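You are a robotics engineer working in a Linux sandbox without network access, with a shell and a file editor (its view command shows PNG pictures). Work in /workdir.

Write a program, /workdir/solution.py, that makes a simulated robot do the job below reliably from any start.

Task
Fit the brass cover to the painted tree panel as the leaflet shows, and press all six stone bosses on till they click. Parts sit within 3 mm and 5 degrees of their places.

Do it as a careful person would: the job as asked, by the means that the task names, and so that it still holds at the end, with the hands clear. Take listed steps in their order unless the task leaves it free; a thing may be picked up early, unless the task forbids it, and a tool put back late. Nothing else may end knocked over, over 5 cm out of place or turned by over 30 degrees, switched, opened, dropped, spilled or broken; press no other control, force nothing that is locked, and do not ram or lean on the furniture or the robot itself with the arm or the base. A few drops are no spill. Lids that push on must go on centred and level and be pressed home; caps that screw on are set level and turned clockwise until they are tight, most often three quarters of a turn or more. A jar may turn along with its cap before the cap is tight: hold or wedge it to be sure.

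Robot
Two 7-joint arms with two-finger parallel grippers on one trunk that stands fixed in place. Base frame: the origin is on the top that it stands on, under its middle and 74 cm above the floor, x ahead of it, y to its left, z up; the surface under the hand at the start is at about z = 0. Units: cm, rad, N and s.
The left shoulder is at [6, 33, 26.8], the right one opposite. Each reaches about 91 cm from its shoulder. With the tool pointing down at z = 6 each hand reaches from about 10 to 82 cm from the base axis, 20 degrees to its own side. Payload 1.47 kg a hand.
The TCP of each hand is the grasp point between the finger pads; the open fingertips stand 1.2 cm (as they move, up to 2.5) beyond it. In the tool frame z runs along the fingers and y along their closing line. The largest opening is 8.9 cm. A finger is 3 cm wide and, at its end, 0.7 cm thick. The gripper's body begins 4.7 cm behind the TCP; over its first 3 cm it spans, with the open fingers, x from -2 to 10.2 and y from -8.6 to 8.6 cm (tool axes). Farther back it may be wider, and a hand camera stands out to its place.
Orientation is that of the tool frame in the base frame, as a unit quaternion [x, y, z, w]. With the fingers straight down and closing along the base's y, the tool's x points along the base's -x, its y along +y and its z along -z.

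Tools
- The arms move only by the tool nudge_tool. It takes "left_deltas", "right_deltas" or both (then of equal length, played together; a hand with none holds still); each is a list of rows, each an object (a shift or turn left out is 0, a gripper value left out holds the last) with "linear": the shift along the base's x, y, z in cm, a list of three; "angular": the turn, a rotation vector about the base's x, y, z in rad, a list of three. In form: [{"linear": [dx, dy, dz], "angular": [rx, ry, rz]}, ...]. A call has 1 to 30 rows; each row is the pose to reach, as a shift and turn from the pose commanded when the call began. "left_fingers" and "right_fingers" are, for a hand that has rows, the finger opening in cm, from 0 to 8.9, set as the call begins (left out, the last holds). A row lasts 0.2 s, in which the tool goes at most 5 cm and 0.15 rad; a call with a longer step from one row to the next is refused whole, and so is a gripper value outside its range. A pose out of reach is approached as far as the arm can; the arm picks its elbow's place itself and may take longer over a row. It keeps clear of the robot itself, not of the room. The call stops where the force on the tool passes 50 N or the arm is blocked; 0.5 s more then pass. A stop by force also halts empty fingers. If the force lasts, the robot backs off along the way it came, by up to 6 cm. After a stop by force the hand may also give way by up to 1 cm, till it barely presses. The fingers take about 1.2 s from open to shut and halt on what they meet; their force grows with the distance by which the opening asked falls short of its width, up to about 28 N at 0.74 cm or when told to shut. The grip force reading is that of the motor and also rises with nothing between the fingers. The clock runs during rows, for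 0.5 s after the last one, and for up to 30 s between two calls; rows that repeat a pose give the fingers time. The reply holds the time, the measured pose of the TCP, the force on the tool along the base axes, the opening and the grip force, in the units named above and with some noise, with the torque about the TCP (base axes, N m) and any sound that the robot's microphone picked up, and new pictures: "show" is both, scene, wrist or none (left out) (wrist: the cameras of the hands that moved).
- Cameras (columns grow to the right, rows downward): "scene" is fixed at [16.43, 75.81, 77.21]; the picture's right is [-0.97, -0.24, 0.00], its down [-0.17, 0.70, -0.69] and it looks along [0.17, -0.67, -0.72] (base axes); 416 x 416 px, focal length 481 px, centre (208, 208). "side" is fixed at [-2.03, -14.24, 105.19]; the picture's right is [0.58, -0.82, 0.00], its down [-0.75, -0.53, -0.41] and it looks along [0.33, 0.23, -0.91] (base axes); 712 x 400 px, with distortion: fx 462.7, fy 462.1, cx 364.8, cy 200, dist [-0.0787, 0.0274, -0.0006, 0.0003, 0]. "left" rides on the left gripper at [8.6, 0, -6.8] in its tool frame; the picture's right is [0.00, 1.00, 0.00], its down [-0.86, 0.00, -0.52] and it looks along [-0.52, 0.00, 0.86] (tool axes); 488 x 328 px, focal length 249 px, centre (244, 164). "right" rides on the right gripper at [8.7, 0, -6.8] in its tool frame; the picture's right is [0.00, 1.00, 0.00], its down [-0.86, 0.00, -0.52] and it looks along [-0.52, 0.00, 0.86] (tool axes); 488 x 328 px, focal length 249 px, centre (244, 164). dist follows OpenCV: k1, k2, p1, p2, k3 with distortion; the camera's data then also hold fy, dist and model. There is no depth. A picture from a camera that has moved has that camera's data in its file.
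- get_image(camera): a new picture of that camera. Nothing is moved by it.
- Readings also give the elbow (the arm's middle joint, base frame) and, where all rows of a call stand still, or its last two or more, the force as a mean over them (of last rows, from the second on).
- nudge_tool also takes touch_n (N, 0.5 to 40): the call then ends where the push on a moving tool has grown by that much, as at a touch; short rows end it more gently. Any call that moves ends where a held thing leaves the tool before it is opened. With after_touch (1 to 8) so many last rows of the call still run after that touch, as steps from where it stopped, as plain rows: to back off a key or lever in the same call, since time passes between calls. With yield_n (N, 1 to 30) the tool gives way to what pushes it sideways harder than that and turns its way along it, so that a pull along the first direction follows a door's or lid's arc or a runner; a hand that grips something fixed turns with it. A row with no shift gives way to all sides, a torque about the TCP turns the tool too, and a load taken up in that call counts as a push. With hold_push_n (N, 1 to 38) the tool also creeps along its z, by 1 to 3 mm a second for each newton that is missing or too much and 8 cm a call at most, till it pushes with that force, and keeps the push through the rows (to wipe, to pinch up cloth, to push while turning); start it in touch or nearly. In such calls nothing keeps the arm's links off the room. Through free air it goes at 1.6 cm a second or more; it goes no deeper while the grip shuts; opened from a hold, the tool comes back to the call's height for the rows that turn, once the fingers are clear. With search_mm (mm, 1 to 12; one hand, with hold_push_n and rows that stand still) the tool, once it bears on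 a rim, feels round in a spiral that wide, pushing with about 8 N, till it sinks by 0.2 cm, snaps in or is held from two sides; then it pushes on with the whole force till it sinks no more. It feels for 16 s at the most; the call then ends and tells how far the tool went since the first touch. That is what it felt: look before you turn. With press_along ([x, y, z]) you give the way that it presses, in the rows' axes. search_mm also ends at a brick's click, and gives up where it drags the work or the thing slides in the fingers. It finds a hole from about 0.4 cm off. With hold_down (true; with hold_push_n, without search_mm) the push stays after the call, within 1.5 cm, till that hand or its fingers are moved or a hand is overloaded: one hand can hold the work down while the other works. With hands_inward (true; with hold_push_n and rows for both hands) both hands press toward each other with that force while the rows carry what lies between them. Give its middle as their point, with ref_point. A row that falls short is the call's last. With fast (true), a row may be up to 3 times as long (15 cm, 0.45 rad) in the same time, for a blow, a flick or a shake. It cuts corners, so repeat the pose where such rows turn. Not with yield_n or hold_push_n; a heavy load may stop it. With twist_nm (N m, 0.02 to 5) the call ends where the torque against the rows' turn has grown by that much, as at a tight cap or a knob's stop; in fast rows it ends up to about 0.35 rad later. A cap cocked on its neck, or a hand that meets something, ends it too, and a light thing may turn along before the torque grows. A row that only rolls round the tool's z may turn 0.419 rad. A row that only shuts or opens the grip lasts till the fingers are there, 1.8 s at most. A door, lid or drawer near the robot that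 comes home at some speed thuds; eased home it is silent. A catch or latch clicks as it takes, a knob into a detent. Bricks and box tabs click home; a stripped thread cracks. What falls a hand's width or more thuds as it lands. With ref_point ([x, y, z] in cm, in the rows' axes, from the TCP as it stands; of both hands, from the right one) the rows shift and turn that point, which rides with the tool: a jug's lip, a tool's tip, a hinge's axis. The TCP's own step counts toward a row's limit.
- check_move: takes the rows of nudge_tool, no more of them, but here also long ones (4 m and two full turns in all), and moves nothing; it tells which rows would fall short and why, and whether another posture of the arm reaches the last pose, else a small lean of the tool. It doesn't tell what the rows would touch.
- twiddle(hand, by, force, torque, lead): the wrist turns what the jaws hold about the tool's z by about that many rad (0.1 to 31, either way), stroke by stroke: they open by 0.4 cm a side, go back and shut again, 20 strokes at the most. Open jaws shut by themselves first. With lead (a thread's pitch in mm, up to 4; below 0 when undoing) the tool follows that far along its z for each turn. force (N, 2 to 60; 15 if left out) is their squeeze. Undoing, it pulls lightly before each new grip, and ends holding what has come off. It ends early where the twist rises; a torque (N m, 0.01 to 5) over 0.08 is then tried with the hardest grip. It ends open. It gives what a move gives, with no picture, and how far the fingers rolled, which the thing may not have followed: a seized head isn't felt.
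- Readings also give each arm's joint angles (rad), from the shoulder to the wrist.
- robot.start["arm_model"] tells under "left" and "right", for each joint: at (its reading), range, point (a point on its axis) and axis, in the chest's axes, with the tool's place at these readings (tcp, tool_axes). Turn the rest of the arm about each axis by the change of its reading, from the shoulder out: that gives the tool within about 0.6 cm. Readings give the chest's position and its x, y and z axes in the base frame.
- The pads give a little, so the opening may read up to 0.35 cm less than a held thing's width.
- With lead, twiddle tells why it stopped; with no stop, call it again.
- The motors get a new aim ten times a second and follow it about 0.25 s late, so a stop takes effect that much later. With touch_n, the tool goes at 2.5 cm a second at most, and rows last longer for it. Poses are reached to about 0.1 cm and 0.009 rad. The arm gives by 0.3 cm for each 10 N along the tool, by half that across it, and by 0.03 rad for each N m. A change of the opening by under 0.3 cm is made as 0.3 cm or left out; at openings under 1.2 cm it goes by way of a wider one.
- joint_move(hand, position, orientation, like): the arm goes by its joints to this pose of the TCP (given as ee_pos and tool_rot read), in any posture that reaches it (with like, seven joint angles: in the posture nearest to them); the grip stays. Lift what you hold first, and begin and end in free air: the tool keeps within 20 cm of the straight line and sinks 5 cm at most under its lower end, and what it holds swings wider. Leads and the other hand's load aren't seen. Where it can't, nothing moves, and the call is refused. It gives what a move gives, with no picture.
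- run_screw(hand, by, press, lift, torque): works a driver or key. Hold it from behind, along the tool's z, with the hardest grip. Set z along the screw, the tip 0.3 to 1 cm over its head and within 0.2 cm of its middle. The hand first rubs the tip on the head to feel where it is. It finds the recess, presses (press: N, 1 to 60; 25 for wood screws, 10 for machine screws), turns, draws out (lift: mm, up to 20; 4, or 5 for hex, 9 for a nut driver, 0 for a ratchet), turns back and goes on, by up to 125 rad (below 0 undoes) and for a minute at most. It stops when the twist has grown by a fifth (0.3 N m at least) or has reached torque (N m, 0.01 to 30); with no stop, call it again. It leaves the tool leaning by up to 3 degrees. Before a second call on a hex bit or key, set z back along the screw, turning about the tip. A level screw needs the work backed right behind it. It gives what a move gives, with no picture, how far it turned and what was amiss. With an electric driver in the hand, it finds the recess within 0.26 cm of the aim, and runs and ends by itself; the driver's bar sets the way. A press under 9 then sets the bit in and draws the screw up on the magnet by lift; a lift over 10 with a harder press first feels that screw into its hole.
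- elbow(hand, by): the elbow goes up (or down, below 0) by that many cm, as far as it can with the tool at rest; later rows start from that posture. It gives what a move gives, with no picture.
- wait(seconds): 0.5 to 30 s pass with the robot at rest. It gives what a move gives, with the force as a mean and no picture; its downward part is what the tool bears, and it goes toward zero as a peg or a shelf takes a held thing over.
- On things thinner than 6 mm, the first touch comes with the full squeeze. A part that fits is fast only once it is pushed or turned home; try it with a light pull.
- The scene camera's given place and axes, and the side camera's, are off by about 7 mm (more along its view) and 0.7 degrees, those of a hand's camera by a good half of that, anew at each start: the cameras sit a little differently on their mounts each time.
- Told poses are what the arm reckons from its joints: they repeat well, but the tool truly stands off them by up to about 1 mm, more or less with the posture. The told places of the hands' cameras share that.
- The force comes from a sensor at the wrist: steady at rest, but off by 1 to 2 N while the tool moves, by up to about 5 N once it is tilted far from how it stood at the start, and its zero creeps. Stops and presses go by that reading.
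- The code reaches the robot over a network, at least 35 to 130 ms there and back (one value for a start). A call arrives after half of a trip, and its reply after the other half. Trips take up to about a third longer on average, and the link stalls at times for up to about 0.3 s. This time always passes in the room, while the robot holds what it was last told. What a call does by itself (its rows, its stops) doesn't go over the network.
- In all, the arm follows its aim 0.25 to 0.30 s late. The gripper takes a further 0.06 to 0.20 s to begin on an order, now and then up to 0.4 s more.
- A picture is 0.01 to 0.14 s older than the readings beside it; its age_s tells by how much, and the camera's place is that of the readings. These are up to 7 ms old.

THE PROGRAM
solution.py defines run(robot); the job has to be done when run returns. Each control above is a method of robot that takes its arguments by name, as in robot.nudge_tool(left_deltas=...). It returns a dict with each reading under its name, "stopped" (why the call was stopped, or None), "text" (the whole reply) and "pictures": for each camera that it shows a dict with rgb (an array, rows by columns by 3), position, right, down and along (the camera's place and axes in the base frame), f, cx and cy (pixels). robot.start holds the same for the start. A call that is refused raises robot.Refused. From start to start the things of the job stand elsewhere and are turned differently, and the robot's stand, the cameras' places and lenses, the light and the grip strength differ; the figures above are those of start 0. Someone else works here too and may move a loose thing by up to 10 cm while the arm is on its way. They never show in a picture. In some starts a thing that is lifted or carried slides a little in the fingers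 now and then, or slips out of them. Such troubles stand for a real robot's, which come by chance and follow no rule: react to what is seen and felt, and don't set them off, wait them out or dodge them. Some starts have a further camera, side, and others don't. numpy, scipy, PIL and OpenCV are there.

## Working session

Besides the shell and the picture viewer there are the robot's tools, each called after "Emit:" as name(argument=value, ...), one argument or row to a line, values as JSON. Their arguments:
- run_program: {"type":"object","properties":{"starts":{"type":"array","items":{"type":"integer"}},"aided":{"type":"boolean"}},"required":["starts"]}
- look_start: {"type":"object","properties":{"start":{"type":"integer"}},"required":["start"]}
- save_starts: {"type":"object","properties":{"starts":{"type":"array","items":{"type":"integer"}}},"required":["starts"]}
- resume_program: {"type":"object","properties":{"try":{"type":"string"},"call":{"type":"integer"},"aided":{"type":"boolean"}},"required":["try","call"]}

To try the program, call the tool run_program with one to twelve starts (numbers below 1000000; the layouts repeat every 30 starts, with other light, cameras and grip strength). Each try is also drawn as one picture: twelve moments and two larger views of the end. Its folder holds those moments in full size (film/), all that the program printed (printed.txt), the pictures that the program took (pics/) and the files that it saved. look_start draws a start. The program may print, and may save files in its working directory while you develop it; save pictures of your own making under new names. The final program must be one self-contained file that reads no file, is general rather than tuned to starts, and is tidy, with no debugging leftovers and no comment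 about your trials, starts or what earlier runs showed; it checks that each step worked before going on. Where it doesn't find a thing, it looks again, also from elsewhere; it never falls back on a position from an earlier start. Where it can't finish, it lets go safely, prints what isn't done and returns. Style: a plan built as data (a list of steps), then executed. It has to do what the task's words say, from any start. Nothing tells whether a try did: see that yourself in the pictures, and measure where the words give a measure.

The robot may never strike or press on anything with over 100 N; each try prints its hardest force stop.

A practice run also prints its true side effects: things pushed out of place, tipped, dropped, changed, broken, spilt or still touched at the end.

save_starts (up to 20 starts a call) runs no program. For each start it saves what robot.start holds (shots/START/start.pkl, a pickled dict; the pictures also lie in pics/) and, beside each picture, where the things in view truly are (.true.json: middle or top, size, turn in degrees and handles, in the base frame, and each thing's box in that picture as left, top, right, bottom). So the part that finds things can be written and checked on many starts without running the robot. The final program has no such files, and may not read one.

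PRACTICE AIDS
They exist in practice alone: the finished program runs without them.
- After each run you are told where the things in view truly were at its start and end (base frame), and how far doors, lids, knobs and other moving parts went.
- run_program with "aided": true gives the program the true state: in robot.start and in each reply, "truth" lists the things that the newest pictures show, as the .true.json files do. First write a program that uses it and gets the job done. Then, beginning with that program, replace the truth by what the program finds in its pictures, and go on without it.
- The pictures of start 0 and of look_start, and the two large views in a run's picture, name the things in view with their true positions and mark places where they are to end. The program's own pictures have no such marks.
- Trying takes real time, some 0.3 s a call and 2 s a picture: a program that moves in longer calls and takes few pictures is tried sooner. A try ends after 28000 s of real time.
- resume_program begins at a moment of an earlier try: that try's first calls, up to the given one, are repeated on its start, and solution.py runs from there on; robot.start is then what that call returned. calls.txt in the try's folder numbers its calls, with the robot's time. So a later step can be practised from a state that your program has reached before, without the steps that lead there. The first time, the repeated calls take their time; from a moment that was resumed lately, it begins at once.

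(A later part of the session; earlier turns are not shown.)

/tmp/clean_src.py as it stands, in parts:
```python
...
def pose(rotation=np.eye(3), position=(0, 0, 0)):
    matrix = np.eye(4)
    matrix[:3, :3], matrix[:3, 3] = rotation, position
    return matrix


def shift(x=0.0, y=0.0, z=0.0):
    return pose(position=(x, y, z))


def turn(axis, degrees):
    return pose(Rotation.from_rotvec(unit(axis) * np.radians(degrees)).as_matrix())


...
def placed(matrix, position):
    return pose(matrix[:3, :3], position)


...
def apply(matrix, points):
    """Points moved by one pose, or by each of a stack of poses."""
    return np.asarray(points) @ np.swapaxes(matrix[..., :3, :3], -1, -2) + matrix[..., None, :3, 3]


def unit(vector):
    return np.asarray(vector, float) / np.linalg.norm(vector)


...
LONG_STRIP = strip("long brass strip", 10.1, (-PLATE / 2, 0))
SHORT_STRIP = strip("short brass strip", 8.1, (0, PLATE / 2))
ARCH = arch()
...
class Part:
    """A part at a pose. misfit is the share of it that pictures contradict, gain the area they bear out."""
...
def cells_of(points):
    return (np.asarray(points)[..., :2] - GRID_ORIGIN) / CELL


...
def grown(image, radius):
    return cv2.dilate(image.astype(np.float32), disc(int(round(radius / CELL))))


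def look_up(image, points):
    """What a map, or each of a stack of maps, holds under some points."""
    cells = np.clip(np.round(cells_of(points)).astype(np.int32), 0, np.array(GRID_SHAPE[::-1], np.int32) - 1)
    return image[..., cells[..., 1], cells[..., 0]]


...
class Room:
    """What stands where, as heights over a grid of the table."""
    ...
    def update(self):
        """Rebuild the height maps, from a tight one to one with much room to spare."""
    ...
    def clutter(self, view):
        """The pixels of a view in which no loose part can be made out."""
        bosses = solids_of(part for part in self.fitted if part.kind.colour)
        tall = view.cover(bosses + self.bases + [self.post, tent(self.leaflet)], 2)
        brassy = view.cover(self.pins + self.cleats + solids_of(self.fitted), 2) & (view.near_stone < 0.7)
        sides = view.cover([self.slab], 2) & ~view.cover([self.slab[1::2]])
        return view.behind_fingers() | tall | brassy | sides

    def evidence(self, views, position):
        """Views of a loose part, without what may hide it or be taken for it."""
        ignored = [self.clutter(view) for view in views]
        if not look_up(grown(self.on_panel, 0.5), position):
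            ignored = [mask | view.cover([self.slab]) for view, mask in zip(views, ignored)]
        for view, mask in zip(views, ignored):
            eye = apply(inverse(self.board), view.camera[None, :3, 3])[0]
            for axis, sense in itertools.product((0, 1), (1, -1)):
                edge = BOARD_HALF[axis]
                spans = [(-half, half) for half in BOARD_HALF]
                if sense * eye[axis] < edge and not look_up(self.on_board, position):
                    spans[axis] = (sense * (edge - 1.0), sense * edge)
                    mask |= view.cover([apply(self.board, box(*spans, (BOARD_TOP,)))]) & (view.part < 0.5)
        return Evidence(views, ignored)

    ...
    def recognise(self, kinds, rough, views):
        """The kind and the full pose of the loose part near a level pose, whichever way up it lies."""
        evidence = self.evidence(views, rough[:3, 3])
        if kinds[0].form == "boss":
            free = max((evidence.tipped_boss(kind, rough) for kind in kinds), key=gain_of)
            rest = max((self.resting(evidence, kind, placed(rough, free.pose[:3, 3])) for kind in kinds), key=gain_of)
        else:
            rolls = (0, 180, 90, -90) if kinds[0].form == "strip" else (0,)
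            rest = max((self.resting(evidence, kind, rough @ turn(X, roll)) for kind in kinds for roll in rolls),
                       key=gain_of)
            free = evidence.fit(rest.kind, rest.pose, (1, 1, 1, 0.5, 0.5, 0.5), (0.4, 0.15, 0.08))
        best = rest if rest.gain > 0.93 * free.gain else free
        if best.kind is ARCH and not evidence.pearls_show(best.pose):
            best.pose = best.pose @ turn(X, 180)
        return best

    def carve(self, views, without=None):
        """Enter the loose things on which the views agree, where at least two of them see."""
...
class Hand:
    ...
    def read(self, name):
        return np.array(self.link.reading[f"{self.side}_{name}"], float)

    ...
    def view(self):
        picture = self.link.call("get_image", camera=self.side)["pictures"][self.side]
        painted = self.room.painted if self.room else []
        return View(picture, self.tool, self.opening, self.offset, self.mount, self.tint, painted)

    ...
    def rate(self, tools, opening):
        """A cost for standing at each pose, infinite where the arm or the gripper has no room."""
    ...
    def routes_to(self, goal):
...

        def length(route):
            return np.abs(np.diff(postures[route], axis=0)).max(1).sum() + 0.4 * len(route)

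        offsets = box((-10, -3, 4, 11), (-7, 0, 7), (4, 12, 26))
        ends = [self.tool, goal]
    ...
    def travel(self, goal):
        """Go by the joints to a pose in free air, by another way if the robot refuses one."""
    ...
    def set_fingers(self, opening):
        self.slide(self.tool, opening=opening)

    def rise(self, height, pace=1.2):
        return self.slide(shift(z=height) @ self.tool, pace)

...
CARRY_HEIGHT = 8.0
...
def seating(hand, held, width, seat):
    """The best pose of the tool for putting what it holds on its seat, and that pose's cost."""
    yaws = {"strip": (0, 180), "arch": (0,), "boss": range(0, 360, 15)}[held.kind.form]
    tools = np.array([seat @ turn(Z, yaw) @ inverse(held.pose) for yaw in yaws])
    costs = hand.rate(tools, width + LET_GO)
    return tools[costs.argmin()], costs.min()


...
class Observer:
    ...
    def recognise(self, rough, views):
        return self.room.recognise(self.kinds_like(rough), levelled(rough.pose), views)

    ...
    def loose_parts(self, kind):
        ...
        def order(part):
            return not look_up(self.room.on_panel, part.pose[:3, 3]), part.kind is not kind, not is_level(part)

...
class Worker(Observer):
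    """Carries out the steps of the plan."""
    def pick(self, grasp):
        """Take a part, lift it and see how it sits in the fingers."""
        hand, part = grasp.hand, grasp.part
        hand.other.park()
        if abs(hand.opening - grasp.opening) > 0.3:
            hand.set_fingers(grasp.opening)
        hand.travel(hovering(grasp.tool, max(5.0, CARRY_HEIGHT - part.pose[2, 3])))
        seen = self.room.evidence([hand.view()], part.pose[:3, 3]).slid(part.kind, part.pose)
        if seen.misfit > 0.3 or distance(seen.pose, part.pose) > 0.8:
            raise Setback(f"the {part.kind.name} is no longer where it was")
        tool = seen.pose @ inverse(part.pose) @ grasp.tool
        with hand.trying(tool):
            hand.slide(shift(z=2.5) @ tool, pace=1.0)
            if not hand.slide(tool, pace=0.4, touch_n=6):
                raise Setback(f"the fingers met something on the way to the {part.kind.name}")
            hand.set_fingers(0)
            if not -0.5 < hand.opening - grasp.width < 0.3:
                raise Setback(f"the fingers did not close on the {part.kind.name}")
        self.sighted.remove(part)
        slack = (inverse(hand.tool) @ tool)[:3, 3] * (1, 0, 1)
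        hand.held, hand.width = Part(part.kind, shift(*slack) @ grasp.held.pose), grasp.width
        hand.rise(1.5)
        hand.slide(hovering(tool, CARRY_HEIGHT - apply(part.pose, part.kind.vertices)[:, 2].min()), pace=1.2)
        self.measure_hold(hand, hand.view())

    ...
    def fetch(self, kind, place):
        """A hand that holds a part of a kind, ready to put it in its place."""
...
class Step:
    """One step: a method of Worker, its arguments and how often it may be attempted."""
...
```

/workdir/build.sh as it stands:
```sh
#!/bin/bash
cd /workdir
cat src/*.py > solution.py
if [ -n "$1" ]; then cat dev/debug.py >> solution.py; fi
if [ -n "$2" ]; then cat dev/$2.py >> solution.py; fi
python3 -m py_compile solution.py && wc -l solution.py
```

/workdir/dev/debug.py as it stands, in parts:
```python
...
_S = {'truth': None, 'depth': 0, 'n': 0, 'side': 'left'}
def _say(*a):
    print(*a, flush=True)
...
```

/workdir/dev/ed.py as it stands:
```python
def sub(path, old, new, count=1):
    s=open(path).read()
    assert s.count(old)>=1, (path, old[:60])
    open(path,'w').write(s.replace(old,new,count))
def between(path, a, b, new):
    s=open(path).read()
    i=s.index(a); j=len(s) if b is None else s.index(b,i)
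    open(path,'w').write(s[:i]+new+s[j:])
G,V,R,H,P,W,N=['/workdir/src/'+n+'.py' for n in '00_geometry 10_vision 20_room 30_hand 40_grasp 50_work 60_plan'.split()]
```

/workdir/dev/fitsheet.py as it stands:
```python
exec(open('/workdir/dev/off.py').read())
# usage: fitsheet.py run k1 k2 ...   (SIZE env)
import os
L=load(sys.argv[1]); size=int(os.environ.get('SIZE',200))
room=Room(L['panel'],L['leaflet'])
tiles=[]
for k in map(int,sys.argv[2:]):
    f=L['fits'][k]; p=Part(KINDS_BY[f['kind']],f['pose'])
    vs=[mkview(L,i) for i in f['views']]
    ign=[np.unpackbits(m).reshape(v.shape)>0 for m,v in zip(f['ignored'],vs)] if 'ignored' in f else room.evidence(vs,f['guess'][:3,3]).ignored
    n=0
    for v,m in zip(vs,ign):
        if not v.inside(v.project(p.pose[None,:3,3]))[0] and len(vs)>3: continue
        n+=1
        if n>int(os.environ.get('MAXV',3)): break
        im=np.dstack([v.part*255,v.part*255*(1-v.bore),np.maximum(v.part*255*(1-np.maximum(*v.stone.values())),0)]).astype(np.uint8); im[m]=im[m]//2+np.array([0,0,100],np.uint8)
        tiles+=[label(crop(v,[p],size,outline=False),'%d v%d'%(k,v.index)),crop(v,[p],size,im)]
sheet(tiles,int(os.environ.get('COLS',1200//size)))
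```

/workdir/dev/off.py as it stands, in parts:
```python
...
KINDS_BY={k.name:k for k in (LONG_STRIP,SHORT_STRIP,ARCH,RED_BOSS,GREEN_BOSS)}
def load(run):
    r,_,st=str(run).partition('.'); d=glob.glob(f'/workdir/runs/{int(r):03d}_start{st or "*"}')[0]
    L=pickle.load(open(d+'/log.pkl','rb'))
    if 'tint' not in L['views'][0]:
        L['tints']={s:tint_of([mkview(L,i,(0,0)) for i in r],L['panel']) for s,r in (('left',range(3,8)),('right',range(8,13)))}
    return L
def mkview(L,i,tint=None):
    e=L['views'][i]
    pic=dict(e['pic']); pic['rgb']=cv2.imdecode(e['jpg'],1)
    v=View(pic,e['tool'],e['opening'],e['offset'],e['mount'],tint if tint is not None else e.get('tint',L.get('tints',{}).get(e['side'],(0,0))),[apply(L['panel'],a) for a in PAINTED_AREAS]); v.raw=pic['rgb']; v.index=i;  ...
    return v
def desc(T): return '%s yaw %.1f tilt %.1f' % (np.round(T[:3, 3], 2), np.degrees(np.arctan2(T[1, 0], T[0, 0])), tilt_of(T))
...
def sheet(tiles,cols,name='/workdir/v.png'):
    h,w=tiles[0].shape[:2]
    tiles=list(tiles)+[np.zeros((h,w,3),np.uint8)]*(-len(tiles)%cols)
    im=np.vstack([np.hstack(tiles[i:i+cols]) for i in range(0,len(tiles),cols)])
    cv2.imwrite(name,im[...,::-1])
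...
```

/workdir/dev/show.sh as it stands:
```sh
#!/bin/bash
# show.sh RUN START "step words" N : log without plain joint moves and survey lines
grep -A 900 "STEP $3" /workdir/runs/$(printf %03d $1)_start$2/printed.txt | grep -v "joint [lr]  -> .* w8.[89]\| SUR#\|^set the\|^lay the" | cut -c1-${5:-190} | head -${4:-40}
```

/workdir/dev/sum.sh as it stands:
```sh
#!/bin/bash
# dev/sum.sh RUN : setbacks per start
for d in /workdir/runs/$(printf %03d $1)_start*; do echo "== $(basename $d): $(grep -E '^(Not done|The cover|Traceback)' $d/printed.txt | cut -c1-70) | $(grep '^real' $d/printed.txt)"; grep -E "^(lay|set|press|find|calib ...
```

```bash
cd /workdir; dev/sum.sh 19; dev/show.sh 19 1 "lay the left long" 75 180
```

```text
== 019_start1: Not done: lay the left long strip; lay the top short strip; lay the bo | real 2328 s, cpu 668 s
      1 lay the left long strip: the long brass strip slipped out of the fingers
      7 lay the left long strip: no long brass strip lies where it can be grasped
== 019_start19: The cover is fitted. | real 866 s, cpu 61 s
== 019_start2: The cover is fitted. | real 934 s, cpu 65 s
== 019_start20: The cover is fitted. | real 895 s, cpu 56 s
== 019_start21: The cover is fitted. | real 1020 s, cpu 86 s
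      1 lay the bottom short strip: the short brass strip slipped out of the fingers
== 019_start23: The cover is fitted. | real 1203 s, cpu 99 s
      1 lay the left long strip: the long brass strip slipped out of the fingers
      3 set the right green stone boss: the green stone boss slipped out of the fingers
== 019_start24: The cover is fitted. | real 898 s, cpu 64 s
== 019_start26: The cover is fitted. | real 818 s, cpu 51 s
STEP lay the left long strip t142
   .92 t143 nudge l {'left_fingers': 8.9} -> [28.85, -11.92, 12.89] F[0.2, -0.2, -0.3] w8.84 
 REC#16 long brass strip v35 [47.59 34.6   1.2 ] yaw 101.8 tilt 90.0 misfit 0.060 gain 0.76 TRUE [ 0.01 -0.   -0.  ] long br yaw -78.0 tilt 90
 FREE ('[34.42 15.41  4.52] yaw -20.0 tilt 140.0', '[35.  17.   2.5] yaw 160.0 tilt 50.0') 14.0
PICK left long brass strip tool [47.59 34.6   3.83] yaw -78.2 tilt 180.0 held [0.   0.   2.63] yaw 180.0 tilt 90.0 open 3.0 cost 1.8
   .98 t156 nudge l {'left_fingers': 3.0} -> [41.34, 27.49, 18.43] F[0.0, -0.3, -0.1] w2.95 
   .99 t158 joint l  -> [47.59, 34.65, 10.59] F[-0.1, -0.2, -0.5] w2.95 
 FIT#17 long brass strip [37] [47.64 34.57  1.2 ] yaw 101.8 tilt 90.0 moved [-0.04  0.    0.03] [0. 0. 0.] misfit 0.039 gain 0.49
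   .101 t160 nudge l  -> [47.61, 34.54, 6.36] F[0.1, -0.2, -0.1] w2.95 
   .102 t162 nudge l {'touch_n': 6} -> [47.64, 34.57, 3.82] F[0.2, -0.2, -0.2] w2.95 
   .103 t163 nudge l {'left_fingers': 0.0} -> [47.64, 34.57, 3.83] F[0.3, -0.2, -0.2] w1.21 
   .104 t164 nudge l  -> [47.6, 34.56, 5.37] F[0.0, -0.1, -1.2] w1.21 
   .105 t166 nudge l  -> [47.71, 34.58, 11.81] F[0.1, -0.5, -1.1] w1.21 
 FIT#18 long brass strip [38] [47.68 34.73  9.04] yaw 101.5 tilt 90.2 moved [ 0.15 -0.14  0.01] [ 0.  -0.3  0.3] misfit 0.004 gain 0.39
 HOLD long brass strip v38 () changed [-0.15 -0.01  0.14] tilt 90.2 ERR(tool) [ 0.13  0.   -0.16] long br yaw -78.0 tilt 91
 FREE ('[34.47 15.11  4.5 ] yaw -20.0 tilt 135.0', '[35.   17.    2.55] yaw 160.0 tilt 45.0') 13.6
   .107 t171 joint l  -> [38.42, 22.1, 36.49] F[1.9, 0.1, -1.9] w1.21 
   .108 t172 joint l  -> [34.48, 15.13, 10.45] F[2.2, 0.3, -1.9] w1.21 
   .109 t173 nudge l  -> [34.41, 15.16, 7.03] F[1.8, 0.2, -1.8] w1.21 
   .110 t176 nudge l {'touch_n': 3} -> [34.5, 15.04, 4.53] F[1.9, 0.2, -1.7] w1.21 
   .111 t177 nudge l {'left_fingers': 2.0} -> [34.5, 15.04, 4.52] F[2.0, 0.1, -1.1] w2.03 
   .112 t179 nudge l  -> [33.89, 13.39, 6.26] F[1.7, 0.4, -1.2] w2.03 
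   .113 t180 nudge l  -> [33.85, 13.38, 11.3] F[1.9, -0.1, -1.7] w2.03 
   .114 t182 nudge l {'left_fingers': 8.9} -> [33.86, 13.38, 11.28] F[1.9, 0.0, -1.4] w8.84 
 REC#19 long brass strip v39 [34.85 15.9   1.8 ] yaw 159.9 tilt 0.0 misfit 0.009 gain 1.24 TRUE [-0.05 -0.    0.  ] long br yaw -20.0 tilt 0
PICK left long brass strip tool [36.54 15.28  4.03] yaw -20.1 tilt 180.0 held [-1.8   0.    2.23] yaw -180.0 tilt 180.0 open 4.2 cost 0.7
   .119 t188 nudge l {'left_fingers': 4.2} -> [34.42, 7.45, 19.85] F[0.0, -0.3, -0.1] w4.25 
   .120 t189 joint l  -> [36.52, 15.29, 10.16] F[0.1, -0.2, 0.1] w4.25 
 FIT#20 long brass strip [41] [34.85 15.9   1.8 ] yaw 160.0 tilt 0.0 moved [-0.01  0.    0.  ] [0.  0.  0.1] misfit 0.004 gain 0.98
   .122 t191 nudge l  -> [36.56, 15.28, 6.54] F[-0.2, -0.1, -0.2] w4.25 
   .123 t193 nudge l {'touch_n': 6} -> [36.53, 15.26, 4.09] F[0.1, -0.2, -0.1] w4.25 
   .124 t194 nudge l {'left_fingers': 0.0} -> [36.51, 15.27, 4.1] F[0.2, -0.5, 0.3] w2.39 
   .125 t195 nudge l  -> [36.49, 15.3, 5.58] F[-0.2, -0.3, -1.1] w2.39 
   .126 t197 nudge l  -> [36.53, 15.31, 10.87] F[-0.1, -0.2, -1.2] w2.39 
 FIT#21 long brass strip [42] [34.78 15.9   8.53] yaw 160.5 tilt 0.3 moved [ 0.06  0.02 -0.05] [ 0.   0.3 -0.1] misfit 0.003 gain 0.96
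 HOLD long brass strip v42 () changed [-0.06  0.02  0.05] tilt 0.3 ERR(tool) [ 0.02 -0.01 -0.07] long br yaw -20.0 tilt 1
   .128 t199 joint l  -> [33.55, 8.32, 10.97] F[0.1, -0.1, -0.8] w2.39 
   .129 t201 joint l  -> [30.52, 3.67, 11.0] F[0.2, 0.0, -0.3] w0.00 stopped (left hand): the held thing left the tool; the commanded pose 
SETBACK the long brass strip slipped out of the fingers
   .130 t203 nudge l {'left_fingers': 8.9} -> [30.55, 3.72, 10.99] F[0.0, 0.0, -0.1] w8.87 
 REC#32 short brass strip v61 [33.55  7.51  1.8 ] yaw 29.8 tilt 0.0 misfit 0.039 gain 1.15 TRUE [-0.95 -1.31  1.6 ] long br yaw -145.0 tilt 14
 REC#33 short brass strip v63 [ 41.9  -29.59   1.8 ] yaw 90.0 tilt 0.0 misfit 0.017 gain 1.19 TRUE [0.   0.09 0.  ] short b yaw -90.0 tilt 0
 REC#34 short brass strip v65 [ 35.92 -29.56   1.8 ] yaw 90.0 tilt 0.0 misfit 0.009 gain 1.20 TRUE [-0.02  0.06  0.  ] short b yaw -90.0 tilt 0
 REC#45 short brass strip v85 [33.5   7.51  1.8 ] yaw 29.9 tilt 0.0 misfit 0.041 gain 1.15 TRUE [-0.9  -1.31  1.6 ] long br yaw -145.0 tilt 14
 REC#46 short brass strip v87 [ 41.91 -29.61   1.8 ] yaw 90.0 tilt 0.0 misfit 0.013 gain 1.22 TRUE [-0.01  0.11  0.  ] short b yaw -90.0 tilt 0
 REC#47 short brass strip v89 [ 35.92 -29.57   1.8 ] yaw 90.0 tilt 0.0 misfit 0.010 gain 1.19 TRUE [-0.02  0.07  0.  ] short b yaw -90.0 tilt 0
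 REC#58 short brass strip v109 [33.49  7.5   1.8 ] yaw 29.9 tilt 0.0 misfit 0.041 gain 1.15 TRUE [-0.89 -1.3   1.6 ] long br yaw -145.0 tilt 14
 REC#59 short brass strip v111 [ 35.89 -29.57   1.8 ] yaw 90.0 tilt 0.0 misfit 0.009 gain 1.19 TRUE [0.01 0.07 0.  ] short b yaw -90.0 tilt 0
 REC#60 short brass strip v113 [ 41.91 -29.61   1.8 ] yaw 90.1 tilt 0.0 misfit 0.011 gain 1.22 TRUE [-0.01  0.11  0.  ] short b yaw -90.0 tilt 0
SETBACK no long brass strip lies where it can be grasped
 REC#71 short brass strip v130 [33.52  7.52  1.8 ] yaw 29.9 tilt 0.0 misfit 0.041 gain 1.15 TRUE [-0.92 -1.32  1.6 ] long br yaw -145.0 tilt 14
 REC#72 short brass strip v132 [ 41.92 -29.62   1.8 ] yaw 90.1 tilt 0.0 misfit 0.013 gain 1.22 TRUE [-0.02  0.12  0.  ] short b yaw -90.0 tilt 0
 REC#73 short brass strip v134 [ 35.91 -29.55   1.8 ] yaw 90.0 tilt 0.0 misfit 0.009 gain 1.19 TRUE [-0.01  0.05  0.  ] short b yaw -90.0 tilt 0
 REC#84 short brass strip v154 [33.49  7.49  1.8 ] yaw 30.0 tilt 0.0 misfit 0.039 gain 1.15 TRUE [-0.89 -1.29  1.6 ] long br yaw -145.0 tilt 14
 REC#85 short brass strip v156 [ 41.88 -29.59   1.8 ] yaw 90.0 tilt 0.0 misfit 0.012 gain 1.22 TRUE [0.02 0.09 0.  ] short b yaw -90.0 tilt 0
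 REC#86 short brass strip v158 [ 35.89 -29.55   1.8 ] yaw 90.0 tilt 0.0 misfit 0.008 gain 1.20 TRUE [0.01 0.05 0.  ] short b yaw -90.0 tilt 0
 REC#97 short brass strip v178 [33.5   7.52  1.8 ] yaw 29.9 tilt 0.0 misfit 0.041 gain 1.15 TRUE [-0.9  -1.32  1.6 ] long br yaw -145.0 tilt 14
 REC#98 short brass strip v180 [ 35.9  -29.55   1.8 ] yaw 90.0 tilt 0.0 misfit 0.009 gain 1.20 TRUE [-0.    0.05  0.  ] short b yaw -90.0 tilt 0
 REC#99 short brass strip v182 [ 41.91 -29.58   1.8 ] yaw 90.0 tilt 0.0 misfit 0.012 gain 1.22 TRUE [-0.01  0.08  0.  ] short b yaw -90.0 tilt 0
SETBACK no long brass strip lies where it can be grasped
 REC#110 short brass strip v199 [33.5  7.5  1.8] yaw 29.9 tilt 0.0 misfit 0.042 gain 1.15 TRUE [-0.9 -1.3  1.6] long br yaw -145.0 tilt 14
 REC#111 short brass strip v201 [ 35.9  -29.56   1.8 ] yaw 89.9 tilt 0.0 misfit 0.010 gain 1.19 TRUE [-0.    0.06  0.  ] short b yaw -90.0 tilt 0
 REC#112 short brass strip v203 [ 41.9  -29.59   1.8 ] yaw 90.1 tilt 0.0 misfit 0.014 gain 1.22 TRUE [0.   0.09 0.  ] short b yaw -90.0 tilt 0
 REC#123 short brass strip v223 [33.52  7.55  1.8 ] yaw 29.8 tilt 0.0 misfit 0.042 gain 1.15 TRUE [-0.92 -1.35  1.6 ] long br yaw -145.0 tilt 14
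 REC#124 short brass strip v225 [ 35.92 -29.57   1.8 ] yaw 90.0 tilt 0.0 misfit 0.009 gain 1.20 TRUE [-0.02  0.07  0.  ] short b yaw -90.0 tilt 0
 REC#125 short brass strip v227 [ 41.91 -29.59   1.8 ] yaw 90.0 tilt 0.0 misfit 0.012 gain 1.22 TRUE [-0.01  0.09  0.  ] short b yaw -90.0 tilt 0
 REC#136 short brass strip v247 [33.53  7.51  1.8 ] yaw 29.9 tilt 0.0 misfit 0.040 gain 1.15 TRUE [-0.93 -1.31  1.6 ] long br yaw -145.0 tilt 14
 REC#137 short brass strip v249 [ 35.89 -29.56   1.8 ] yaw 90.0 tilt 0.0 misfit 0.010 gain 1.19 TRUE [0.01 0.06 0.  ] short b yaw -90.0 tilt 0
 REC#138 short brass strip v251 [ 41.9 -29.6   1.8] yaw 90.0 tilt 0.0 misfit 0.013 gain 1.22 TRUE [0.  0.1 0. ] short b yaw -90.0 tilt 0
SETBACK no long brass strip lies where it can be grasped
 REC#149 short brass strip v268 [33.53  7.54  1.8 ] yaw 29.9 tilt 0.0 misfit 0.041 gain 1.15 TRUE [-0.93 -1.34  1.6 ] long br yaw -145.0 tilt 14
 REC#150 short brass strip v270 [ 35.9  -29.56   1.8 ] yaw 89.9 tilt 0.0 misfit 0.011 gain 1.19 TRUE [-0.    0.06  0.  ] short b yaw -90.0 tilt 0
 REC#151 short brass strip v272 [ 41.91 -29.59   1.8 ] yaw 90.0 tilt 0.0 misfit 0.012 gain 1.22 TRUE [-0.01  0.09  0.  ] short b yaw -90.0 tilt 0
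 REC#162 short brass strip v292 [33.49  7.56  1.8 ] yaw 29.8 tilt 0.0 misfit 0.041 gain 1.16 TRUE [-0.89 -1.36  1.6 ] long br yaw -145.0 tilt 14
 REC#163 short brass strip v294 [ 41.92 -29.59   1.8 ] yaw 90.0 tilt 0.0 misfit 0.012 gain 1.21 TRUE [-0.02  0.09  0.  ] short b yaw -90.0 tilt 0
```

```bash
cd /workdir && grep "SUR#" runs/019_start1/printed.txt | sed -n 12,22p | cut -c1-130; cat > /tmp/t4.py <<'E'
exec(open('/workdir/dev/off.py').read())
L=load('19.1'); room=Room(L['panel'],L['leaflet']); room.panel=L['views'][61]['panel']; room.places=[(KINDS_BY[k],p) for k,p in L['views'][61]['places']]; room.update()
vs=[mkview(L,i) for i in (61,62)]
tiles=[v.raw for v in vs]
for v,m in zip(vs,room.evidence(vs,np.array([33.5,7.5,1.8])).ignored):
    im=np.dstack([v.part*255]*3).astype(np.uint8); im[m]=im[m]//2+np.array([0,0,100],np.uint8); tiles.append(im)
sv=[mkview(L,i) for i in range(43,61)]; room.carve(sv)
a,b=cells_of([10,-25]).astype(int),cells_of([60,35]).astype(int)
for img in (room.outlines*255,room.loose*40):
    tiles.append(cv2.resize(np.dstack([img[a[1]:b[1],a[0]:b[0]].T[::-1,::-1]]*3).astype(np.uint8),(488,328)))
sheet(tiles,2)
E
python3 /tmp/t4.py
```

```text
 SUR#11 red stone boss v13 [46.25 41.    1.44] yaw -138.5 tilt 115.6 misfit 0.310 gain 0.39
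 SUR#22 short brass strip v43 [ 41.9  -29.63   1.8 ] yaw 89.9 tilt 0.0 misfit 0.015 gain 0.84
 SUR#23 short brass strip v43 [ 35.88 -29.62   1.8 ] yaw 90.0 tilt 0.0 misfit 0.017 gain 0.67
 SUR#24 long brass strip v43 [32.51  6.15  3.41] yaw 34.4 tilt 15.0 misfit 0.021 gain 0.66
 SUR#25 brass arch v43 [ 18.5  -19.28   1.8 ] yaw -128.3 tilt 0.0 misfit 0.040 gain 0.41
 SUR#26 red stone boss v43 [20.52  6.69  1.85] yaw 0.0 tilt 0.0 misfit 0.118 gain 0.85
 SUR#27 green stone boss v43 [28.72 33.32  1.95] yaw 143.2 tilt 152.9 misfit 0.063 gain 0.32
 SUR#28 red stone boss v43 [14.68 16.05  1.14] yaw 136.2 tilt 42.7 misfit 0.117 gain 0.66
 SUR#29 green stone boss v43 [22.35 31.53  1.83] yaw -52.0 tilt 118.5 misfit 0.056 gain 0.36
 SUR#30 green stone boss v43 [12.98  5.63  1.  ] yaw -36.3 tilt 131.5 misfit 0.064 gain 0.92
 SUR#31 green stone boss v43 [40.38 21.1   1.85] yaw 0.0 tilt 0.0 misfit 0.170 gain 0.42
```

View /workdir/v.png

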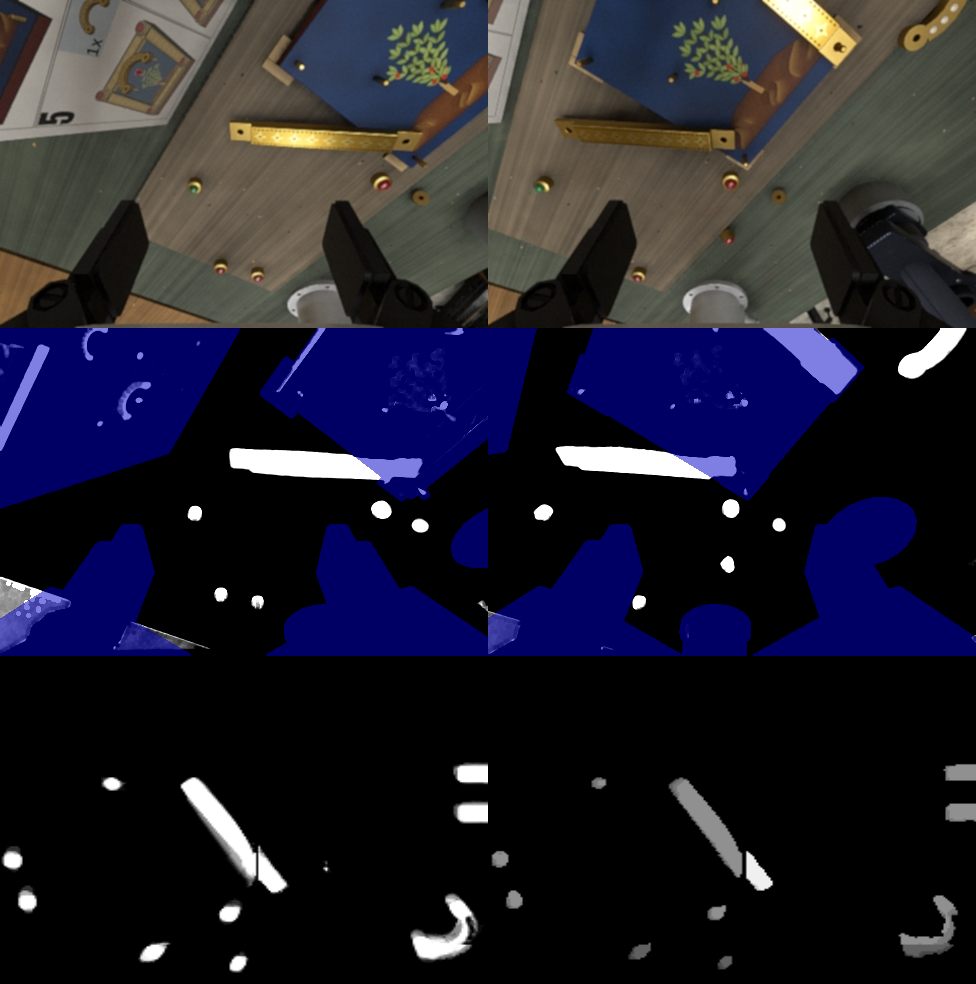

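```bash
cd /workdir && dev/show.sh 19 23 "set the right green" 120 170 | grep -v "nudge l  ->\|fingers': 8.9\|FIT#\|FREE" | head -60; echo; for f in runs/01[5-9]*/printed.txt; do grep -B2 "^SETBACK.*slipped" $f | grep "left the tool\|w0.00" | cut -c1-75 | sed "s/^/$(echo $f | cut -d/ -f2) /"; done
```

```text
STEP set the right green stone boss t759
 REC#75 green stone boss v138 [53.44 40.53  1.02] yaw -139.7 tilt 134.4 misfit 0.045 gain 1.11 TRUE [-0.03 -0.11  0.08] green s yaw -51.0 tilt 133
PICK left green stone boss tool [54.15 40.82  3.13] yaw 22.7 tilt 160.0 held [-0.    0.    2.24] yaw 151.7 tilt 65.6 open 3.7 cost 0.8
   .521 t773 nudge l {'left_fingers': 3.7} -> [47.6, 40.53, 12.12] F[-0.2, -0.2, -0.7] w3.76 
   .522 t774 joint l  -> [55.51, 41.37, 10.14] F[-0.9, 0.3, -0.9] w3.76 
   .525 t778 nudge l {'touch_n': 6} -> [54.02, 40.79, 3.06] F[-0.3, 0.0, -0.5] w3.76 
   .526 t780 nudge l {'left_fingers': 0.0} -> [54.04, 40.79, 3.07] F[-0.1, 0.1, -0.5] w1.87 
 HOLD green stone boss v142 () changed [ 0.03  0.04 -0.11] tilt 134.4 ERR(tool) [0.03 0.   0.01] green s yaw -51.0 tilt 133
   .530 t785 joint l  -> [46.42, 21.79, 11.22] F[-0.1, -1.0, -1.1] w0.00 stopped (left hand): the held thing left the tool; the commanded pose 
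SETBACK the green stone boss slipped out of the fingers
 REC#79 green stone boss v161 [53.99 26.48  0.96] yaw -0.7 tilt 132.0 misfit 0.023 gain 1.21 TRUE [-0.   -0.06  0.14] green s yaw 104.0 tilt 133
PICK right green stone boss tool [53.26 26.72  3.49] yaw 29.9 tilt 143.5 held [-1.    0.    2.44] yaw 47.3 tilt 82.0 open 3.7 cost 7.5
   .579 t850 nudge r {'right_fingers': 3.7} -> [38.45, -46.12, 42.0] F[-0.3, -0.4, -0.1] w3.67 
   .580 t853 joint r  -> [59.7, -23.91, 41.11] F[-0.4, -0.2, -0.1] w3.63 
   .581 t856 joint r  -> [54.77, 19.38, 36.61] F[0.1, -0.4, -0.3] w3.63 
   .582 t857 joint r  -> [50.76, 26.41, 10.46] F[-0.2, -0.4, -0.1] w3.63 
   .584 t859 nudge r  -> [53.35, 26.65, 6.1] F[-0.4, -0.3, 0.3] w3.63 
   .585 t861 nudge r {'touch_n': 6} -> [53.39, 26.65, 3.48] F[-0.2, -0.4, -0.2] w3.63 
   .586 t862 nudge r {'right_fingers': 0.0} -> [53.35, 26.71, 3.5] F[-0.3, -0.3, -0.2] w1.87 
   .587 t863 nudge r  -> [53.34, 26.71, 5.01] F[-0.3, -0.1, 0.2] w1.87 
   .588 t865 nudge r  -> [50.4, 26.32, 11.56] F[-0.2, -0.5, -0.1] w0.00 stopped in row 6 (right hand): the held thing left the tool; the comma
SETBACK the green stone boss slipped out of the fingers
 REC#82 green stone boss v183 [52.03 26.19  1.12] yaw -35.7 tilt 129.5 misfit 0.030 gain 1.33 TRUE [-0.01 -0.04 -0.03] green s yaw 81.0 tilt 133
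PICK left green stone boss tool [52.33 26.64  3.7 ] yaw 161.1 tilt 157.0 held [1.   0.   2.44] yaw 178.8 tilt 69.6 open 3.7 cost 5.2
   .635 t920 nudge l {'left_fingers': 3.7} -> [44.59, 30.46, 10.31] F[0.0, -0.2, 0.2] w3.67 
   .636 t923 joint l  -> [47.9, 29.61, 10.49] F[-0.4, -0.6, 0.6] w3.67 
   .637 t925 joint l  -> [51.42, 27.98, 10.64] F[-0.4, -0.2, 0.7] w3.67 
   .640 t929 nudge l {'touch_n': 6} -> [52.34, 26.71, 3.72] F[-0.4, -0.4, 0.6] w3.67 
   .641 t930 nudge l {'left_fingers': 0.0} -> [52.33, 26.71, 3.72] F[-0.2, -0.3, 0.4] w1.85 
 HOLD green stone boss v187 () changed [0. 0. 0.] tilt 129.3 ERR(tool) [-0.04 -0.06  0.14] green s yaw 81.0 tilt 135
   .645 t936 joint l  -> [55.32, 28.06, 15.69] F[-0.4, -0.2, 0.4] w1.80 
   .646 t938 joint l  -> [38.71, 12.52, 10.3] F[0.4, -0.3, -0.9] w1.80 
   .648 t942 nudge l {'touch_n': 3} -> [38.73, 12.67, 4.53] F[0.3, -0.1, -0.3] w1.80 stopped in row 10 (left hand): the force on the tool changed by as muc
   .649 t944 nudge l {'left_fingers': 2.7} -> [38.73, 12.67, 4.52] F[0.6, -0.3, -0.6] w2.73 
 REC#85 green stone boss v188 [38.91 13.86  2.09] yaw 78.7 tilt 88.5 misfit 0.037 gain 1.45 TRUE [-0.04 -0.02 -0.  ] green s yaw -30.0 tilt 90
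PICK left green stone boss tool [39.53 15.09  4.13] yaw 63.0 tilt 170.0 held [-1.    0.    2.24] yaw -2.1 tilt 101.5 open 3.7 cost 1.4
   .659 t957 nudge l {'left_fingers': 3.7} -> [36.57, 9.02, 13.55] F[0.1, -0.2, -0.3] w3.72 
   .660 t959 joint l  -> [39.82, 15.63, 10.0] F[0.0, 0.0, 0.1] w3.72 
   .663 t963 nudge l {'touch_n': 6} -> [39.57, 15.04, 4.06] F[0.0, -0.1, 0.0] w3.72 
   .664 t964 nudge l {'left_fingers': 0.0} -> [39.59, 15.05, 4.07] F[-0.1, -0.2, 0.1] w1.87 
 HOLD green stone boss v192 () changed [ 0.01 -0.04  0.05] tilt 88.3 ERR(tool) [ 0.02  0.06 -0.12] green s yaw -28.0 tilt 90
   .668 t971 joint l  -> [34.4, 56.78, 41.93] F[0.3, -0.3, -0.4] w1.87 
   .669 t974 joint l  -> [45.16, 36.74, 23.68] F[-0.9, 0.2, 0.4] w1.87 
   .670 t977 joint l  -> [40.24, 15.36, 9.91] F[-1.4, 0.6, 0.2] w0.00 stopped (left hand): the held thing left the tool; the commanded pose 
SETBACK the green stone boss slipped out of the fingers
   .671 t979 nudge l {'left_fingers': 0.8} -> [40.25, 15.36, 9.91] F[-1.4, 0.7, 0.3] w0.79 
 REC#89 green stone boss v211 [39.98 15.38  1.85] yaw 0.0 tilt 0.0 misfit 0.093 gain 1.41 TRUE [ 0.02 -0.08  0.06] green s yaw 106.0 tilt 0
PICK left green stone boss tool [39.98 15.38  4.09] yaw -30.0 tilt 180.0 held [-0.   -0.    2.24] yaw -30.0 tilt 180.0 open 3.7 cost 0.0
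   .719 t1040 nudge l {'left_fingers': 3.7} -> [34.95, 18.3, 13.0] F[0.1, -0.1, -0.3] w3.72 
   .720 t1042 joint l  -> [40.03, 15.39, 10.22] F[0.1, -0.1, -0.2] w3.72 
   .723 t1045 nudge l {'touch_n': 6} -> [40.01, 15.42, 4.09] F[0.0, -0.1, -0.4] w3.72 
   .724 t1047 nudge l {'left_fingers': 0.0} -> [40.01, 15.41, 4.09] F[-0.1, -0.1, -0.4] w1.87 
 HOLD green stone boss v215 () changed [0.04 0.02 0.02] tilt 0.1 ERR(tool) [ 0.03  0.02 -0.03] green s yaw 106.0 tilt 0
   .728 t1051 joint l  -> [37.75, -3.48, 10.96] F[0.2, 0.2, -0.1] w1.87 
 HOVER green stone boss v216 ERR(tool) [-0.01  0.03 -0.01] green s yaw 92.0 tilt 0
 PANEL v216 None
   .732 t1057 nudge l {'touch_n': 7} -> [37.69, -3.63, 8.38] F[0.0, 0.1, -0.6] w1.87 stopped in row 9 (left hand): the force on the tool changed by as much
   .733 t1066 nudge l {'search_mm': 4, 'hold_push_n': 10} -> [37.49, -3.58, 7.85] F[0.0, 0.2, 0.7] w1.87 the left tool went since the first touch: [-0.19, 0.08, -0.01] | 
   .734 t1067 nudge l {'touch_n': 7} -> [37.51, -3.61, 7.85] F[0.0, 0.3, 0.6] w1.87 stopped in row 4 (left hand): the force on the tool changed by as much
 DEPTH True [-0.16  0.02  0.14]

015_start22    .105 t162 nudge r  -> [43.92, 0.1, 9.23] F[-0.4, 0.0, -0.3] w0.00 stoppe
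015_start22    .202 t322 joint r  -> [39.7, 0.29, 10.87] F[-0.1, 0.4, -0.1] w0.00 stopp
016_start22    .356 t572 joint l  -> [46.41, 34.63, 26.38] F[0.5, -0.4, 0.2] w0.00 hear
017_start0    .433 t648 joint r  -> [39.41, -4.36, 11.78] F[-0.9, 1.2, -0.8] w0.00 sto
017_start22    .259 t392 nudge l  -> [36.05, 36.43, 10.09] F[0.2, -0.2, 0.0] w0.00 stop
018_start5    .451 t681 joint l  -> [39.98, -10.94, 12.41] F[-4.0, -2.4, -1.7] w0.00 s
019_start1    .129 t201 joint l  -> [30.52, 3.67, 11.0] F[0.2, 0.0, -0.3] w0.00 stoppe
019_start21    .186 t315 joint r  -> [45.43, -33.69, 15.78] F[0.8, 0.3, 0.9] w0.00 hear
019_start23    .105 t159 nudge l  -> [42.11, 26.17, 9.86] F[-0.1, 0.1, 0.1] w0.00 stopp
019_start23    .530 t785 joint l  -> [46.42, 21.79, 11.22] F[-0.1, -1.0, -1.1] w0.00 st
019_start23    .588 t865 nudge r  -> [50.4, 26.32, 11.56] F[-0.2, -0.5, -0.1] w0.00 sto
019_start23    .670 t977 joint l  -> [40.24, 15.36, 9.91] F[-1.4, 0.6, 0.2] w0.00 stopp
```

```bash
cd /workdir && python3 - <<'E'
exec(open('dev/ed.py').read())
sub(R,'''    def evidence(self, views, position):
        """Views of a loose part, without what may hide it or be taken for it."""
        ignored = [self.clutter(view) for view in views]
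        if not look_up(grown(self.on_panel, 0.5), position):
''','''    def touches_panel(self, part):
        return look_up(self.on_panel, apply(part.pose, part.kind.points)).any()

    def evidence(self, views, part):
        """Views of a loose part, without what may hide it or be taken for it."""
        ignored, position = [self.clutter(view) for view in views], part.pose[:3, 3]
        if not self.touches_panel(part):
''')
sub(R,"evidence = self.evidence(views, rough[:3, 3])","evidence = self.evidence(views, Part(kinds[0], rough))")
sub(W,"self.room.evidence([hand.view()], part.pose[:3, 3])","self.room.evidence([hand.view()], part)")
sub(W,"return not look_up(self.room.on_panel, part.pose[:3, 3]), part.kind","return not self.room.touches_panel(part), part.kind")
sub(W,"        hand.rise(1.5)\n","        hand.rise(2.5)\n")
sub(H,'''        def length(route):
            return np.abs(np.diff(postures[route], axis=0)).max(1).sum() + 0.4 * len(route)
''','''        def length(route):
            climb = stations[route, 2, 3].max() if self.held else 0
            return np.abs(np.diff(postures[route], axis=0)).max(1).sum() + 0.4 * len(route) + 0.15 * climb
''')
sub('/workdir/dev/fitsheet.py',"room.evidence(vs,f['guess'][:3,3])","room.evidence(vs,Part(p.kind,f['guess']))")
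sub('/workdir/dev/fitsheet.py',"    vs=[mkview(L,i) for i in f['views']]\n","    vs=[mkview(L,i) for i in f['views']]; room=room_at(L,f['views'][0])\n")
open('/workdir/dev/off.py','a').write('''
def room_at(L,i):
    room=Room(L['panel'],L['leaflet']); e=L['views'][i]; room.panel=e['panel']; room.places=[(KINDS_BY[k],p) for k,p in e['places']]; room.update(); return room
''')
E
cat > dev/drop.py <<'E'

# ======== DROP HARNESS ========
def _drop(self, kind, place):
    rng = _S.setdefault('rng', np.random.default_rng(int(abs(self.link.robot.start['left_ee_pos'][0] * 100 + self.link.robot.start['right_ee_pos'][1] * 1e4)) + _SEED))
    hand = self.fetch(kind, place)
    tool, cost = seating(hand, hand.held, hand.width, self.room.panel @ place)
    goal = shift(z=CARRY_HEIGHT - place[2, 3] + kind.underside) @ tool
    back = unit((hand.tool[:3, 3] - goal[:3, 3]) * (1, 1, 0))
    for _ in range(20):
        d = rng.uniform(0, 10)
        T = placed(turn(Z, rng.uniform(-4, 4) * d) @ goal, goal[:3, 3] + d * turn(Z, rng.uniform(-40, 40))[:3, :3] @ back)
        if np.isfinite(hand.rate(T[None], hand.width + 2)[0]): break
    hand.travel(T)
    hand.held = None
    hand.set_fingers(hand.width + 2); hand.rise(6)
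    self.sighted = []
    hand.view()
    tr = _S['truth']; things = tr['things'] if isinstance(tr, dict) else tr or []
    things = [t for t in things if t['name'] == kind.name and not any(np.linalg.norm(np.array(t['centre'])[:2] - apply(p.pose, [(1.6 * (p.kind is ARCH), 0, 0)])[0, :2]) < 0.6 for p in self.room.fitted if p.kind is kind)]
    t = min(things, key=lambda t: np.linalg.norm(np.array(t['centre'])[:2] - T[:2, 3]), default=None)
    _say('DROPPED', kind.name, 'from', np.round(T[:2, 3] - self.room.panel[:2, 3], 1), 'to', t and (np.round(np.array(t['centre']) - self.room.panel[:3, 3], 1).tolist(), t['yaw'], t['tilt']))
_SEED = 0
_plain = build_plan
def build_plan():
    out = []
    for step in _plain():
        if step.action is Worker.put_on:
            out.append(Step('drop for ' + step.name, _drop, step.arguments, 3)); step.attempts = 3
        out.append(step)
    return out
E
cat > /tmp/t4.py <<'E'
exec(open('/workdir/dev/off.py').read())
L=load('19.1'); room=room_at(L,61)
vs=[mkview(L,i) for i in (61,62)]
p=room.recognise([LONG_STRIP,SHORT_STRIP],L['fits'][32]['guess'],vs); print(p.kind.name,desc(p.pose),p.misfit,p.gain, p.pose[2,:3])
E
python3 /tmp/t4.py; cat > dev/dsum.sh <<'E'
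#!/bin/bash
for d in /workdir/runs/$(printf %03d $1)_start*; do echo "== $(basename $d): $(grep -E '^(Not done|The cover|Traceback)' $d/printed.txt | cut -c1-70) | $(grep '^real' $d/printed.txt)"; grep -E "^(lay|set|press|find|calib|check|drop|DROPPED)" $d/printed.txt | sed 's/ stone//g; s/ brass//g; s/^DROPPED/D/; s/^\(lay\|set\|press\|drop\)[^:]*:/     !/' | cut -c1-130 | uniq -c | sed 's/^ *1 //'; done
E
chmod +x dev/dsum.sh; ./build.sh dev drop
```

```text
long brass strip [32.6   6.17  3.44] yaw 34.0 tilt 14.3 0.034826116825256735 93.24111621974998 [-0.14 -0.2   0.97]
1862 solution.py
```

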